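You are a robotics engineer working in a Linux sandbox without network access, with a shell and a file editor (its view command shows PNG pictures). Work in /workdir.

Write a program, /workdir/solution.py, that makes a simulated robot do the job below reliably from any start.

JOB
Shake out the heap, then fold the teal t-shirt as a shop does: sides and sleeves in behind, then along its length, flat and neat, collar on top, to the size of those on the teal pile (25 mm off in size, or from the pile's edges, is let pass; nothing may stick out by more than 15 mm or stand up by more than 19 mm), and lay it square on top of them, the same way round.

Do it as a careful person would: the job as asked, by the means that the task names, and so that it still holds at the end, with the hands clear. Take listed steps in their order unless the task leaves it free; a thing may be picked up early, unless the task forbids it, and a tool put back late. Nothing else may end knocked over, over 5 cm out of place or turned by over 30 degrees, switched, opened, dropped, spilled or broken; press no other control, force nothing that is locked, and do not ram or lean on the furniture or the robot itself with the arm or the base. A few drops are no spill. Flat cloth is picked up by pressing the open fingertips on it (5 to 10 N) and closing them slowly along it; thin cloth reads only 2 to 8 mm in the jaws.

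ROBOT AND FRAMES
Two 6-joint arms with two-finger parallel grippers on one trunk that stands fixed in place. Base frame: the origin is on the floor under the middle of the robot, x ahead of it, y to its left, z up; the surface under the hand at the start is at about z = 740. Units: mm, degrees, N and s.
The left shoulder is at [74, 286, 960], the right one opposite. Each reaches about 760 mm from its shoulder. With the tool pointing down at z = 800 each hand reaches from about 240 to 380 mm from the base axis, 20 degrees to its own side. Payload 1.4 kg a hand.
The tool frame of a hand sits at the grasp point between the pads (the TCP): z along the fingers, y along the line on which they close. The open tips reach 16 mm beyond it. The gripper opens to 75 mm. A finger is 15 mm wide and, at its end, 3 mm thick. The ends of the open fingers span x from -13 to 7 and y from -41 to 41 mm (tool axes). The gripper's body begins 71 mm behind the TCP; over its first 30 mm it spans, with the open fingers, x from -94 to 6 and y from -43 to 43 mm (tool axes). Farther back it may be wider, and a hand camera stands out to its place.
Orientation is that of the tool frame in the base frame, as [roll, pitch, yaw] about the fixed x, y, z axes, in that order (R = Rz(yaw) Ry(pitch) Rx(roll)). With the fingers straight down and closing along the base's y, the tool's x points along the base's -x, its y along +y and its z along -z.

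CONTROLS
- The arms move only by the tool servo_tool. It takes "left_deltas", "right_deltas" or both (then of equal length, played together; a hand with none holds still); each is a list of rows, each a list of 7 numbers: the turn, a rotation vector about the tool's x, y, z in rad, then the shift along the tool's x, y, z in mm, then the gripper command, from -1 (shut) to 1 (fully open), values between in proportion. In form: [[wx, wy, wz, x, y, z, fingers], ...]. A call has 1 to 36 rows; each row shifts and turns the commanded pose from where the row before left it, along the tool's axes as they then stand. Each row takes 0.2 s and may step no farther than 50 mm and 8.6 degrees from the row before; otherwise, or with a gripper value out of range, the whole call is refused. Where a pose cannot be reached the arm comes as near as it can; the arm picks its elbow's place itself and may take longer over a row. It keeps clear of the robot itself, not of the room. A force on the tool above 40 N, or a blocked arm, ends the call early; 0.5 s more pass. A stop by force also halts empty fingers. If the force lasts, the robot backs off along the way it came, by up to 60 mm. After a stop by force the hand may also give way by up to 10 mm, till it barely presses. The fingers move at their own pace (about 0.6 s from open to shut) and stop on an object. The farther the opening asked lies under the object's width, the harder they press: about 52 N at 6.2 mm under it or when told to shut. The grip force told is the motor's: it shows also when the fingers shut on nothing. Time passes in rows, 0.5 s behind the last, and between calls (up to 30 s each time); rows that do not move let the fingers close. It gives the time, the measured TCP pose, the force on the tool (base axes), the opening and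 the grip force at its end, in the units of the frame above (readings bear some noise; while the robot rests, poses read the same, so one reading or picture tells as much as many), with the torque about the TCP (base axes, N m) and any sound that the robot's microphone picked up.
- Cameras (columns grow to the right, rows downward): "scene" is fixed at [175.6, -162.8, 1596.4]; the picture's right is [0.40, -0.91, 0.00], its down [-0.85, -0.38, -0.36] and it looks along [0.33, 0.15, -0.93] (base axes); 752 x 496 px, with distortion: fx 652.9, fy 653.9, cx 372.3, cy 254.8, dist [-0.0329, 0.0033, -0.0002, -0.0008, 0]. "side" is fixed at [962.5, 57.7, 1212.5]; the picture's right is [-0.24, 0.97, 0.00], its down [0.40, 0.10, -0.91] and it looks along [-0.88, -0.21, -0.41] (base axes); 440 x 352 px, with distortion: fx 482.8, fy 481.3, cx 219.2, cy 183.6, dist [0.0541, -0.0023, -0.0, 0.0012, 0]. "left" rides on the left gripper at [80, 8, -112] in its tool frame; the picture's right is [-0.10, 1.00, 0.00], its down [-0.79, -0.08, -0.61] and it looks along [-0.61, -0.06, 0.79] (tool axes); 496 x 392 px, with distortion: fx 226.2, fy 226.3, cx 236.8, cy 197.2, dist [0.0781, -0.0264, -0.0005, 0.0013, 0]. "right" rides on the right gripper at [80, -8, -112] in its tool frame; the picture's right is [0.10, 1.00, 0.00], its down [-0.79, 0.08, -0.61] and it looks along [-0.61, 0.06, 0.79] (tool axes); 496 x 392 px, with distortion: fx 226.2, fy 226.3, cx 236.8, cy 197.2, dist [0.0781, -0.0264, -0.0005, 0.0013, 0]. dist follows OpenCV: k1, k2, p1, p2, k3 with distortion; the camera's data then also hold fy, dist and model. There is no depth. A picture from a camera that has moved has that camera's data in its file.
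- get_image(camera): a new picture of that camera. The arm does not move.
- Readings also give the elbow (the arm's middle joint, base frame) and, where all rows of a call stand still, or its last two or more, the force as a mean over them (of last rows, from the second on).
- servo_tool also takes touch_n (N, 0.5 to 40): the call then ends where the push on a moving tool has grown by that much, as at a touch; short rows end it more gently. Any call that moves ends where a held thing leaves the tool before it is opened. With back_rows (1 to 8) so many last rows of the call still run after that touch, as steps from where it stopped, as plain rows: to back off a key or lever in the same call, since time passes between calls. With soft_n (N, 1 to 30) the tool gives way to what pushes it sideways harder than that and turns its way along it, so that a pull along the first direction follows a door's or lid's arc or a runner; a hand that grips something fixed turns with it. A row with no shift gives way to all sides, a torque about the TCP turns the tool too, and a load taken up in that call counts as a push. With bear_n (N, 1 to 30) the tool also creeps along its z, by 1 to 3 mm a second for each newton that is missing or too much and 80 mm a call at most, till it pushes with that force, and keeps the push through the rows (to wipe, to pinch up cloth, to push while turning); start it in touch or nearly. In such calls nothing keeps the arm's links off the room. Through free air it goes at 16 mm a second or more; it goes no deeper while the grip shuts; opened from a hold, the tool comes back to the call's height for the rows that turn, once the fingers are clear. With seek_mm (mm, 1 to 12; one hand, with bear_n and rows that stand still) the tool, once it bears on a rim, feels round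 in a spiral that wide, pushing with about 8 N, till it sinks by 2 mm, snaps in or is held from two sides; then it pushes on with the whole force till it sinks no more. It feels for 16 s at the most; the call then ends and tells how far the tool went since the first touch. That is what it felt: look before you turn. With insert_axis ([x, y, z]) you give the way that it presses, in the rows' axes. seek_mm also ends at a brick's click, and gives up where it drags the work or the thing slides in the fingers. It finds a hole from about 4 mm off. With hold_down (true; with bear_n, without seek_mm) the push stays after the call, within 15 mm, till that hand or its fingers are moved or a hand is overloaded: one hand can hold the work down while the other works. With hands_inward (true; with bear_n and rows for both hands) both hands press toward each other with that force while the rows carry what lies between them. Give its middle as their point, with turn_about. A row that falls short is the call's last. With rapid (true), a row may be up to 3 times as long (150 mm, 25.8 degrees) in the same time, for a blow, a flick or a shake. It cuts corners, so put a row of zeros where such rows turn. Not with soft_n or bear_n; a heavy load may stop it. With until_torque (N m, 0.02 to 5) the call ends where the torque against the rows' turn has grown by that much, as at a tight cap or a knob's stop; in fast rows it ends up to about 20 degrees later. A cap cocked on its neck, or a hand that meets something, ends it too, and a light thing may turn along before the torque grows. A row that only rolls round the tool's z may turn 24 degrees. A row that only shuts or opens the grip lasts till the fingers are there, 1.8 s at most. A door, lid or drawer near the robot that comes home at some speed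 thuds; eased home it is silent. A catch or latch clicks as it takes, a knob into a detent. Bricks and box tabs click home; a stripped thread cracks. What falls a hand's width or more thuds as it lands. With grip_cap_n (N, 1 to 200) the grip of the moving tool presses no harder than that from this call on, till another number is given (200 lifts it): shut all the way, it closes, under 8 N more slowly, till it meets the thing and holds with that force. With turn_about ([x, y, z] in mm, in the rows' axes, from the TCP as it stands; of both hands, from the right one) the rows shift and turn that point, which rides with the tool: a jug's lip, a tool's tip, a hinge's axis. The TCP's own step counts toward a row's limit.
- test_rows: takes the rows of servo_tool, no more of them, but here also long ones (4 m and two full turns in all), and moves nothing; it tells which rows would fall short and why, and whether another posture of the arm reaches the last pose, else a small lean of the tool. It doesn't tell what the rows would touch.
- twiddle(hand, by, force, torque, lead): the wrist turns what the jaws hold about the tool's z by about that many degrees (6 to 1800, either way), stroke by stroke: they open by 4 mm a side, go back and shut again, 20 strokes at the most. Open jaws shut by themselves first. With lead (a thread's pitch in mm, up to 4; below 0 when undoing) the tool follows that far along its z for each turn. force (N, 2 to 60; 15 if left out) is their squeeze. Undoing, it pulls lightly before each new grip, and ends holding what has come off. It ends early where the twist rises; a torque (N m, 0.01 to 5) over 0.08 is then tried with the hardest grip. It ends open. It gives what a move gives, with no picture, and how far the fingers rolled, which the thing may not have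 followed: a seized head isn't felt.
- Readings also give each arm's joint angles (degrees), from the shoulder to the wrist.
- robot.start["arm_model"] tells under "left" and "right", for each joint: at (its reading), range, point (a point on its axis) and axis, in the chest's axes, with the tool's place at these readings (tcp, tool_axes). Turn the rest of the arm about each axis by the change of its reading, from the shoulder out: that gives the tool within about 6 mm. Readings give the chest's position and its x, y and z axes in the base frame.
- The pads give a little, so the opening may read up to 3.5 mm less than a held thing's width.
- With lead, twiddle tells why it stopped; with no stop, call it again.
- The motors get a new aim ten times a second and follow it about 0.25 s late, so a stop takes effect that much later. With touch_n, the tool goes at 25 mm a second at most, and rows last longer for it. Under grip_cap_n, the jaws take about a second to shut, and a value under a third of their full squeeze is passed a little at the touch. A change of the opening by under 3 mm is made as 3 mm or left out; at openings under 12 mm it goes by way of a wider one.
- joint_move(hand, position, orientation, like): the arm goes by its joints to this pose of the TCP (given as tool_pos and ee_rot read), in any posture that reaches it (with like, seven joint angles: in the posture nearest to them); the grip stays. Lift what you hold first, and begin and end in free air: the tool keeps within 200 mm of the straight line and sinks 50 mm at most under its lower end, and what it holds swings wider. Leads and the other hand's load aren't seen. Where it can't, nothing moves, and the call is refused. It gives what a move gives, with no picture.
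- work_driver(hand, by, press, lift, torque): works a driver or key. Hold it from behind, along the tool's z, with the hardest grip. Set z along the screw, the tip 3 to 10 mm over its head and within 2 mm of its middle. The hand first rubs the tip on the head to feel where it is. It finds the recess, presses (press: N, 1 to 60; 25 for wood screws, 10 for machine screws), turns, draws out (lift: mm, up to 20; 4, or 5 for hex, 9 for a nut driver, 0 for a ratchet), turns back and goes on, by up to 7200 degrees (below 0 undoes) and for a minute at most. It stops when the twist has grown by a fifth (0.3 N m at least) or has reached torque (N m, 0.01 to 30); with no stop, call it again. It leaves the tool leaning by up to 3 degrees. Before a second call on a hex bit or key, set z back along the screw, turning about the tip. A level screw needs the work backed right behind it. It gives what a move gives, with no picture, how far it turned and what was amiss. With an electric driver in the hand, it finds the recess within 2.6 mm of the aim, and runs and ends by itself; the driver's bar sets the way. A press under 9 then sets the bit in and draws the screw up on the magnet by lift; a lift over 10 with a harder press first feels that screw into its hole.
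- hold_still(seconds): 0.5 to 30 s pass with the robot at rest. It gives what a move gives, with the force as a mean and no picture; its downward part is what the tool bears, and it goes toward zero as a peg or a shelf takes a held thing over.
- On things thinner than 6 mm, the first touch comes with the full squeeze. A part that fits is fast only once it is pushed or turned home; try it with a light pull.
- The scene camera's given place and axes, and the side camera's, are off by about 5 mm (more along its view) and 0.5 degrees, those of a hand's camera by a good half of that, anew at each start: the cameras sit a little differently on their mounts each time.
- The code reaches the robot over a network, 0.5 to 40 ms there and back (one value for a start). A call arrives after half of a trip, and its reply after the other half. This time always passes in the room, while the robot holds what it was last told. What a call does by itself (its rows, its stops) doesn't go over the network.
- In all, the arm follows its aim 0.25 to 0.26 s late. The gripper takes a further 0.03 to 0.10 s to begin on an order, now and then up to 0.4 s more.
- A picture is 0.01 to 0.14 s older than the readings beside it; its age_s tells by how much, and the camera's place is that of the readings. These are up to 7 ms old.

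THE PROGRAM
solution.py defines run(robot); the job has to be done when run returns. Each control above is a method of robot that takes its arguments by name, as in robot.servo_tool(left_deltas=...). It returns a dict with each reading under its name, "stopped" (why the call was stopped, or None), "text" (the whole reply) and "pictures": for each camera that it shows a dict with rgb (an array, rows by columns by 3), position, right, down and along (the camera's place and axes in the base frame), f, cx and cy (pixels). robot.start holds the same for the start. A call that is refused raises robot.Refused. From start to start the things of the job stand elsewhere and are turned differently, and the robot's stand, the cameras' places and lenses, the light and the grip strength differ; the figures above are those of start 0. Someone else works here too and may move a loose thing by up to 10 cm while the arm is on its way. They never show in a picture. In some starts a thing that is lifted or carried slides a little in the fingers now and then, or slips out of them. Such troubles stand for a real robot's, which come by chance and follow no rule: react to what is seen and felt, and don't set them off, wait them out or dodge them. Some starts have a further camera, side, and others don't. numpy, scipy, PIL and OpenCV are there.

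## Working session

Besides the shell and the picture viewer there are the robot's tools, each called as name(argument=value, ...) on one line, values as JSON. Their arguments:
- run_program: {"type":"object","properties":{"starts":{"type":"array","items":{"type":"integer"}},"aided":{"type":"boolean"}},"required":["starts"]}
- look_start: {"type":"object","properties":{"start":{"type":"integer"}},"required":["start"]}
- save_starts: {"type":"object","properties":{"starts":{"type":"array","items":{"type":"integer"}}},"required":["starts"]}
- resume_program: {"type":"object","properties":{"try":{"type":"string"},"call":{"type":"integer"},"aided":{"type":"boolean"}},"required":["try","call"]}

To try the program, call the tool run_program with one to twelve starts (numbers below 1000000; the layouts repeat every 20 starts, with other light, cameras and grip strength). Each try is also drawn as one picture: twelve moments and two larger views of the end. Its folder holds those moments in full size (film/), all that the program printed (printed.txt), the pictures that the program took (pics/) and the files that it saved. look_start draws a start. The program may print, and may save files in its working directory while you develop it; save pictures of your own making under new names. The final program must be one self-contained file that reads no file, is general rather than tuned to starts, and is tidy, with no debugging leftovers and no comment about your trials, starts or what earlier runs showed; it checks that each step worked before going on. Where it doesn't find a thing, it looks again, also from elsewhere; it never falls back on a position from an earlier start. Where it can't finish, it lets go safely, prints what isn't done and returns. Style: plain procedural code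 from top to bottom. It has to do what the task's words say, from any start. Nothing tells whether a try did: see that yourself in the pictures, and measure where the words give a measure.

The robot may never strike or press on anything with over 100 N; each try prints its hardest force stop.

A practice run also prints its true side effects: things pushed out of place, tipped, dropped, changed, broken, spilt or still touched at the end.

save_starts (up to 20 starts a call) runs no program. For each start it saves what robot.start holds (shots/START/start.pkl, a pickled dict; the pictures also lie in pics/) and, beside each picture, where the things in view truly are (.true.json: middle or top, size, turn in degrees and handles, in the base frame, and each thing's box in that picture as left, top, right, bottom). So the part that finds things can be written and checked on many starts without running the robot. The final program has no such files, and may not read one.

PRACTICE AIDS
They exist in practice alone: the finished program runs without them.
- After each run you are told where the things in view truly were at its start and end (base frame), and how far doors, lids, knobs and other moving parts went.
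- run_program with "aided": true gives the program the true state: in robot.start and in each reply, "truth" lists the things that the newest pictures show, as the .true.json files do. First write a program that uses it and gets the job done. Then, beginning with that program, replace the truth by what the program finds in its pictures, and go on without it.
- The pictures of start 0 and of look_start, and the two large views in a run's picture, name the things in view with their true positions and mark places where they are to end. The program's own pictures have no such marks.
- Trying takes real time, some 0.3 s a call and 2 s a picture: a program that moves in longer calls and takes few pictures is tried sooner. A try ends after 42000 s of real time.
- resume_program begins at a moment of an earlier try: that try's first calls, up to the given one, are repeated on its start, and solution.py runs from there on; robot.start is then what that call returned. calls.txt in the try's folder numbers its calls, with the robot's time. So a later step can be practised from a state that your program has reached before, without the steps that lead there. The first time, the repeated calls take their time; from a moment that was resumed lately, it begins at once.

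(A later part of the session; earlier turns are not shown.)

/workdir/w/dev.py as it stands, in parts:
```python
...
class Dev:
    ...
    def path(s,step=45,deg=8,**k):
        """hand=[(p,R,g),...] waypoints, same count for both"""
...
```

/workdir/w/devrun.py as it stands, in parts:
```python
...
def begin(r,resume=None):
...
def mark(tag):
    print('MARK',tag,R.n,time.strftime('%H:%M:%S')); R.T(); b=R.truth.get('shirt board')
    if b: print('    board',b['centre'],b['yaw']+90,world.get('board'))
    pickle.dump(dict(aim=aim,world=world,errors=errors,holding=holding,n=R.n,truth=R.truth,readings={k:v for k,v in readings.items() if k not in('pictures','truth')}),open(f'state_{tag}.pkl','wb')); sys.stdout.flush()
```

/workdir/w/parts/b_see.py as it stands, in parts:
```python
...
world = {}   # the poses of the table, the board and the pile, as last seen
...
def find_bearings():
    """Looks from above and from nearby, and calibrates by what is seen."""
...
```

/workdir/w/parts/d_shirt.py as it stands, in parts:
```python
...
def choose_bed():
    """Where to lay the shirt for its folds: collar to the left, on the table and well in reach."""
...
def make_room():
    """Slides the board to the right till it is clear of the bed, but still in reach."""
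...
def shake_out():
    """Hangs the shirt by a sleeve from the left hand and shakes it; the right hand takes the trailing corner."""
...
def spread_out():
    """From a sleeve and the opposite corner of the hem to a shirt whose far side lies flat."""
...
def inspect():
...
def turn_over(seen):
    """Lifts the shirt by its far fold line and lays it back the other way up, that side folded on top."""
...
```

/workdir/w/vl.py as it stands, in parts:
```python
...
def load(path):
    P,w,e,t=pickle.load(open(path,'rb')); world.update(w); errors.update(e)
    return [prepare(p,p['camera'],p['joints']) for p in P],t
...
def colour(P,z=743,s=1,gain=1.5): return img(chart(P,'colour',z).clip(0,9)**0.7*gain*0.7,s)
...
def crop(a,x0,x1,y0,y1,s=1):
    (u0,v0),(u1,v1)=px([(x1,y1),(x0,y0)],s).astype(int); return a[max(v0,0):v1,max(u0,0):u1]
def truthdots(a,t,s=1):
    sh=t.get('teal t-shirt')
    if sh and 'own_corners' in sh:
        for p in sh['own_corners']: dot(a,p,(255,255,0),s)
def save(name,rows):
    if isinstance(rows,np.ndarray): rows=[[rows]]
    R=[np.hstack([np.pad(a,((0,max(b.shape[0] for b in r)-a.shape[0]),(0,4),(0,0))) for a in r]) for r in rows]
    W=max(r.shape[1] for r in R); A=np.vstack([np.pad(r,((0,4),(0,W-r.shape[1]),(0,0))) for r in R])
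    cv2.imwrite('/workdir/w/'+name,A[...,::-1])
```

View /workdir/w/o.png

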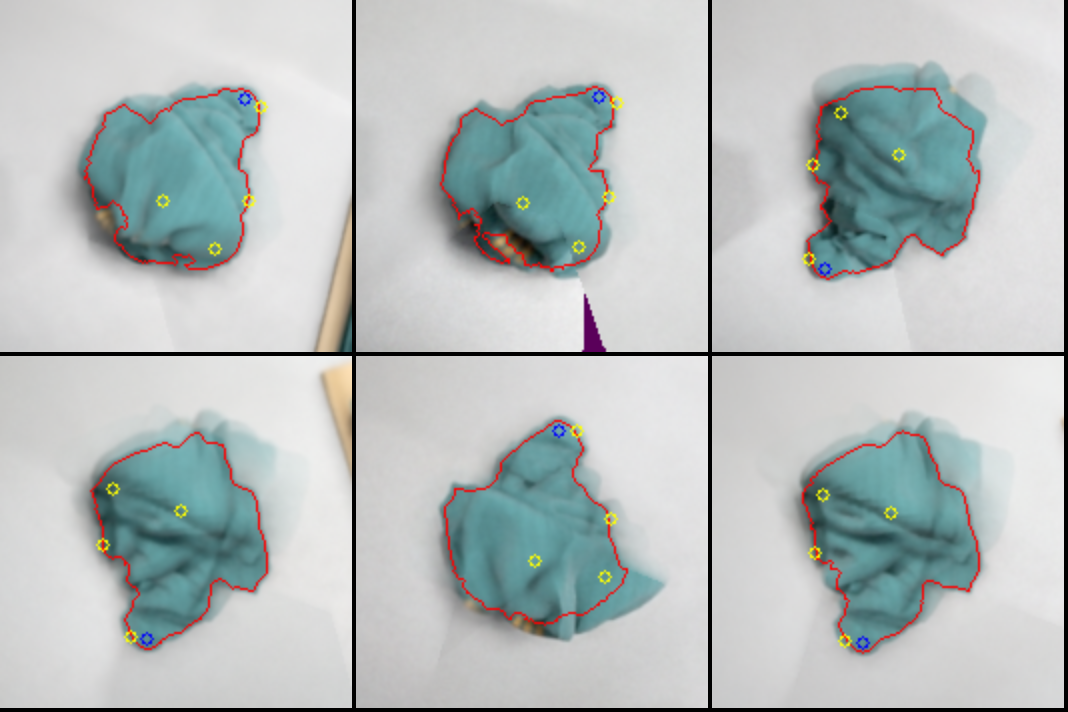

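```bash
cd /workdir; cat > solution.py <<'E'
import sys; sys.path.insert(0,'/workdir/w')
import devrun; from devrun import mark
from d_shirt import *
import d_shirt as d, traceback
def run(r):
    devrun.begin(r)
    try:
        find_bearings(); world['home']=world['board']; world['bed']=choose_bed(); print(world['bed']); mark('cal')
        make_room(); mark('room')
        shake_out(); mark('shaken')
        spread_out(); mark('spread')
        for k in range(2):
            seen=inspect()
            turn_over(seen); mark('turned%d'%k)
            if seen['face up']: break
        inspect(); mark('end')
    except Exception: traceback.print_exc(file=sys.stdout)
E
cat w/t_fake.py; cat w/fake.py | head -80
```

```text
import sys; sys.path.insert(0,'w')
import devrun,devlog,fake,pickle,time
from d_shirt import *
import d_shirt as d
devlog.quiet=lambda:None
for s in map(int,sys.argv[1:]):
    F=fake.Fake(); holding.clear(); devrun.begin(F)
    W,E=pickle.load(open(f'w/cal_{s}.pkl','rb')); world.update(W); errors.update(E)
    pics,t=pickle.load(open(f'runs/009_start{s}/pics.pkl','rb')); P=[prepare(p,p['cam'],p['q']) for p in pics[1:5]]
    def look(hands=HANDS):
        for view in VIEWS: sweep({hand: [view[hand]] for hand in hands}, grip=-1, rest=1)
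        return P
    devrun.setall('look',look)
    t0=time.time(); world['bed']=bed=choose_bed(); print(bed,time.time()-t0); b=world['board'].copy(); find_board(P); print(b,world['board'])
    push_board(b-(*150*unit(b[2]+90),0)); retire(['right'])
    _,shirt=cloth_on_table(P,752); print('TIP',outermost_tip(shirt,MAP_XY[shirt].mean(0)),t['teal t-shirt']['own_corners'][2])
    d.outermost_tip=lambda s,o:(np.array([380,-110.]),-90) if holding else (np.array([400,0.]),-150)
    shake_out(); d.search=lambda *a:(np.array([0,-310,-48.]),1); d.fit=lambda f,o,p:(p,1); F.L=770
    h0=d.hold_up
    def hu(m,di,l,z): F.L=640 if l<=600 else 770; return h0(m,di,l,z)
    d.hold_up=hu
    spread_out(); turn_over({'top':bed,'hem':bed})
"""a robot that just follows, to catch errors in the code"""
import sys,pickle,os; sys.path.insert(0,'/workdir/w'); sys.path.insert(0,'/workdir/w/parts')
from a_motion import *
import a_motion as c
class Fake:
    class Refused(Exception): pass
    def __init__(s,length=640):
        s.p={h:list(pose_for(h,REST[h]))+[1.] for h in HANDS}; s.t=0; s.start=s.rd(); s.L=length
    def rd(s):
        r={'stopped':None,'text':'','time_s':round(s.t,1)}
        P={h:s.p[h][0].copy() for h in HANDS}
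        if len(holding)==2:
            d=P['left']-P['right']; n=np.linalg.norm(d)
            if n>s.L: P['left']-=d/n*(n-s.L)/2; P['right']+=d/n*(n-s.L)/2
        for h in HANDS:
            r[h+'_tool_pos']=P[h]; r[h+'_ee_rot']=Rotation.from_matrix(s.p[h][1]).as_euler('xyz',degrees=True); r[h+'_grip_width']=max(2.5,37.5*(s.p[h][2]+1)); r[h+'_contact_force']=[0,0,0]
        return r
    def servo_tool(s,rapid=False,**k):
        for h in HANDS:
            for row in k.get(h+'_deltas',[]):
                assert np.linalg.norm(row[3:6])<(150 if rapid else 50) and np.degrees(np.linalg.norm(row[:3]))<(25.8 if rapid else 8.6),row
                p,A,g=s.p[h]; s.p[h]=[p+A@row[3:6],A@Rotation.from_rotvec(row[:3]).as_matrix(),row[6]]
        s.t+=.5+.2*len(k.get('left_deltas') or k.get('right_deltas')); return s.rd()
```

run_program(starts=[20,27,32,33], aided=true)

```text
start 20: the program ran to its end; ended at 158 s after 106 calls; force stops 0; side effects: shirt board was pushed out of place; shop shirt is still touched; picture: runs/015_start20/film.png
truly, at the start (base frame, mm): teal t-shirt middle [497.0, -159.0, 784.0], its own corners (two of the hem, then the upper outer ends) [[482.0, -252.0, 744.0], [482.0, -144.0, 742.0], [599.0, -268.0, 752.0], [422.0, -211.0, 741.0]], the middle of its top edge [556.0, -61.0, 745.0], 12% lying open; folded teal t-shirt middle [355.0, -511.0, 777.0], turned -103.0 degrees; folded teal t-shirt middle [360.0, -518.0, 758.0], turned -105.0 degrees; shirt board middle [362.0, -517.0, 744.0], turned -104.0 degrees
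truly, at the end (base frame, mm): teal t-shirt middle [366.0, -18.0, 756.0], its own corners (two of the hem, then the upper outer ends) [[300.0, -288.0, 750.0], [340.0, -21.0, 766.0], [632.0, 13.0, 741.0], [461.0, 67.0, 755.0]], the middle of its top edge [366.0, 240.0, 761.0], 40% lying open; folded teal t-shirt middle [333.0, -623.0, 777.0], turned -100.0 degrees; folded teal t-shirt middle [338.0, -630.0, 758.0], turned -103.0 degrees; shirt board middle [340.0, -629.0, 744.0], turned -101.0 degrees
truly, parts that move: smoked cupboard door turns from 0 (shut) to 110 (open) degrees: 0 at the start, 0 to 0 on the way, 0 at the end

start 27: the program ran to its end; ended at 168 s after 119 calls; force stops 0; side effects: shirt board was pushed out of place; picture: runs/015_start27/film.png
truly, at the start (base frame, mm): teal t-shirt middle [453.0, -151.0, 784.0], its own corners (two of the hem, then the upper outer ends) [[442.0, -245.0, 744.0], [436.0, -137.0, 742.0], [560.0, -254.0, 752.0], [381.0, -207.0, 741.0]], the middle of its top edge [505.0, -50.0, 745.0], 12% lying open; folded teal t-shirt middle [326.0, -578.0, 777.0], turned -88.0 degrees; folded teal t-shirt middle [333.0, -583.0, 758.0], turned -90.0 degrees; shirt board middle [335.0, -582.0, 744.0], turned -89.0 degrees
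truly, at the end (base frame, mm): teal t-shirt middle [339.0, -104.0, 751.0], its own corners (two of the hem, then the upper outer ends) [[226.0, -315.0, 743.0], [323.0, 39.0, 765.0], [570.0, 167.0, 754.0], [162.0, -294.0, 741.0]], the middle of its top edge [510.0, -192.0, 744.0], 48% lying open; folded teal t-shirt middle [319.0, -629.0, 777.0], turned -89.0 degrees; shirt board middle [327.0, -633.0, 744.0], turned -90.0 degrees; folded teal t-shirt middle [325.0, -634.0, 758.0], turned -92.0 degrees
truly, parts that move: smoked cupboard door turns from 0 (shut) to 110 (open) degrees: 0 at the start, 0 to 0 on the way, 0 at the end

start 32: the program ran to its end; ended at 155 s after 97 calls; force stops 0; side effects: shirt board was pushed out of place; shirt pile is still touched; shop shirt is still touched; picture: runs/015_start32/film.png
truly, at the start (base frame, mm): teal t-shirt middle [468.0, 49.0, 784.0], its own corners (two of the hem, then the upper outer ends) [[500.0, -40.0, 744.0], [448.0, 55.0, 742.0], [610.0, 3.0, 752.0], [428.0, -33.0, 741.0]], the middle of its top edge [472.0, 163.0, 745.0], 12% lying open
truly, at the end (base frame, mm): teal t-shirt middle [326.0, -22.0, 751.0], its own corners (two of the hem, then the upper outer ends) [[378.0, -308.0, 742.0], [336.0, 45.0, 750.0], [571.0, 38.0, 741.0], [406.0, 154.0, 750.0]], the middle of its top edge [290.0, 223.0, 742.0], 38% lying open; folded teal t-shirt middle [524.0, -526.0, 771.0], turned -80.0 degrees; folded teal t-shirt middle [530.0, -531.0, 755.0], turned -82.0 degrees; shirt board middle [532.0, -529.0, 744.0], turned -81.0 degrees

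start 33: the program ran to its end; ended at 194 s after 138 calls; force stops 0; side effects: shirt board was pushed out of place; shop shirt is still touched; picture: runs/015_start33/film.png
truly, at the start (base frame, mm): teal t-shirt middle [526.0, 46.0, 784.0], its own corners (two of the hem, then the upper outer ends) [[502.0, 137.0, 744.0], [546.0, 39.0, 742.0], [388.0, 103.0, 752.0], [573.0, 125.0, 741.0]], the middle of its top edge [514.0, -67.0, 745.0], 12% lying open
truly, at the end (base frame, mm): teal t-shirt middle [337.0, 51.0, 744.0], its own corners (two of the hem, then the upper outer ends) [[261.0, -233.0, 604.0], [261.0, 101.0, 765.0], [654.0, 206.0, 742.0], [395.0, 179.0, 750.0]], the middle of its top edge [300.0, 310.0, 742.0], 45% lying open; shirt board middle [549.0, -543.0, 744.0], turned -82.0 degrees; folded teal t-shirt middle [541.0, -544.0, 777.0], turned -81.0 degrees; folded teal t-shirt middle [548.0, -547.0, 758.0], turned -83.0 degrees
```

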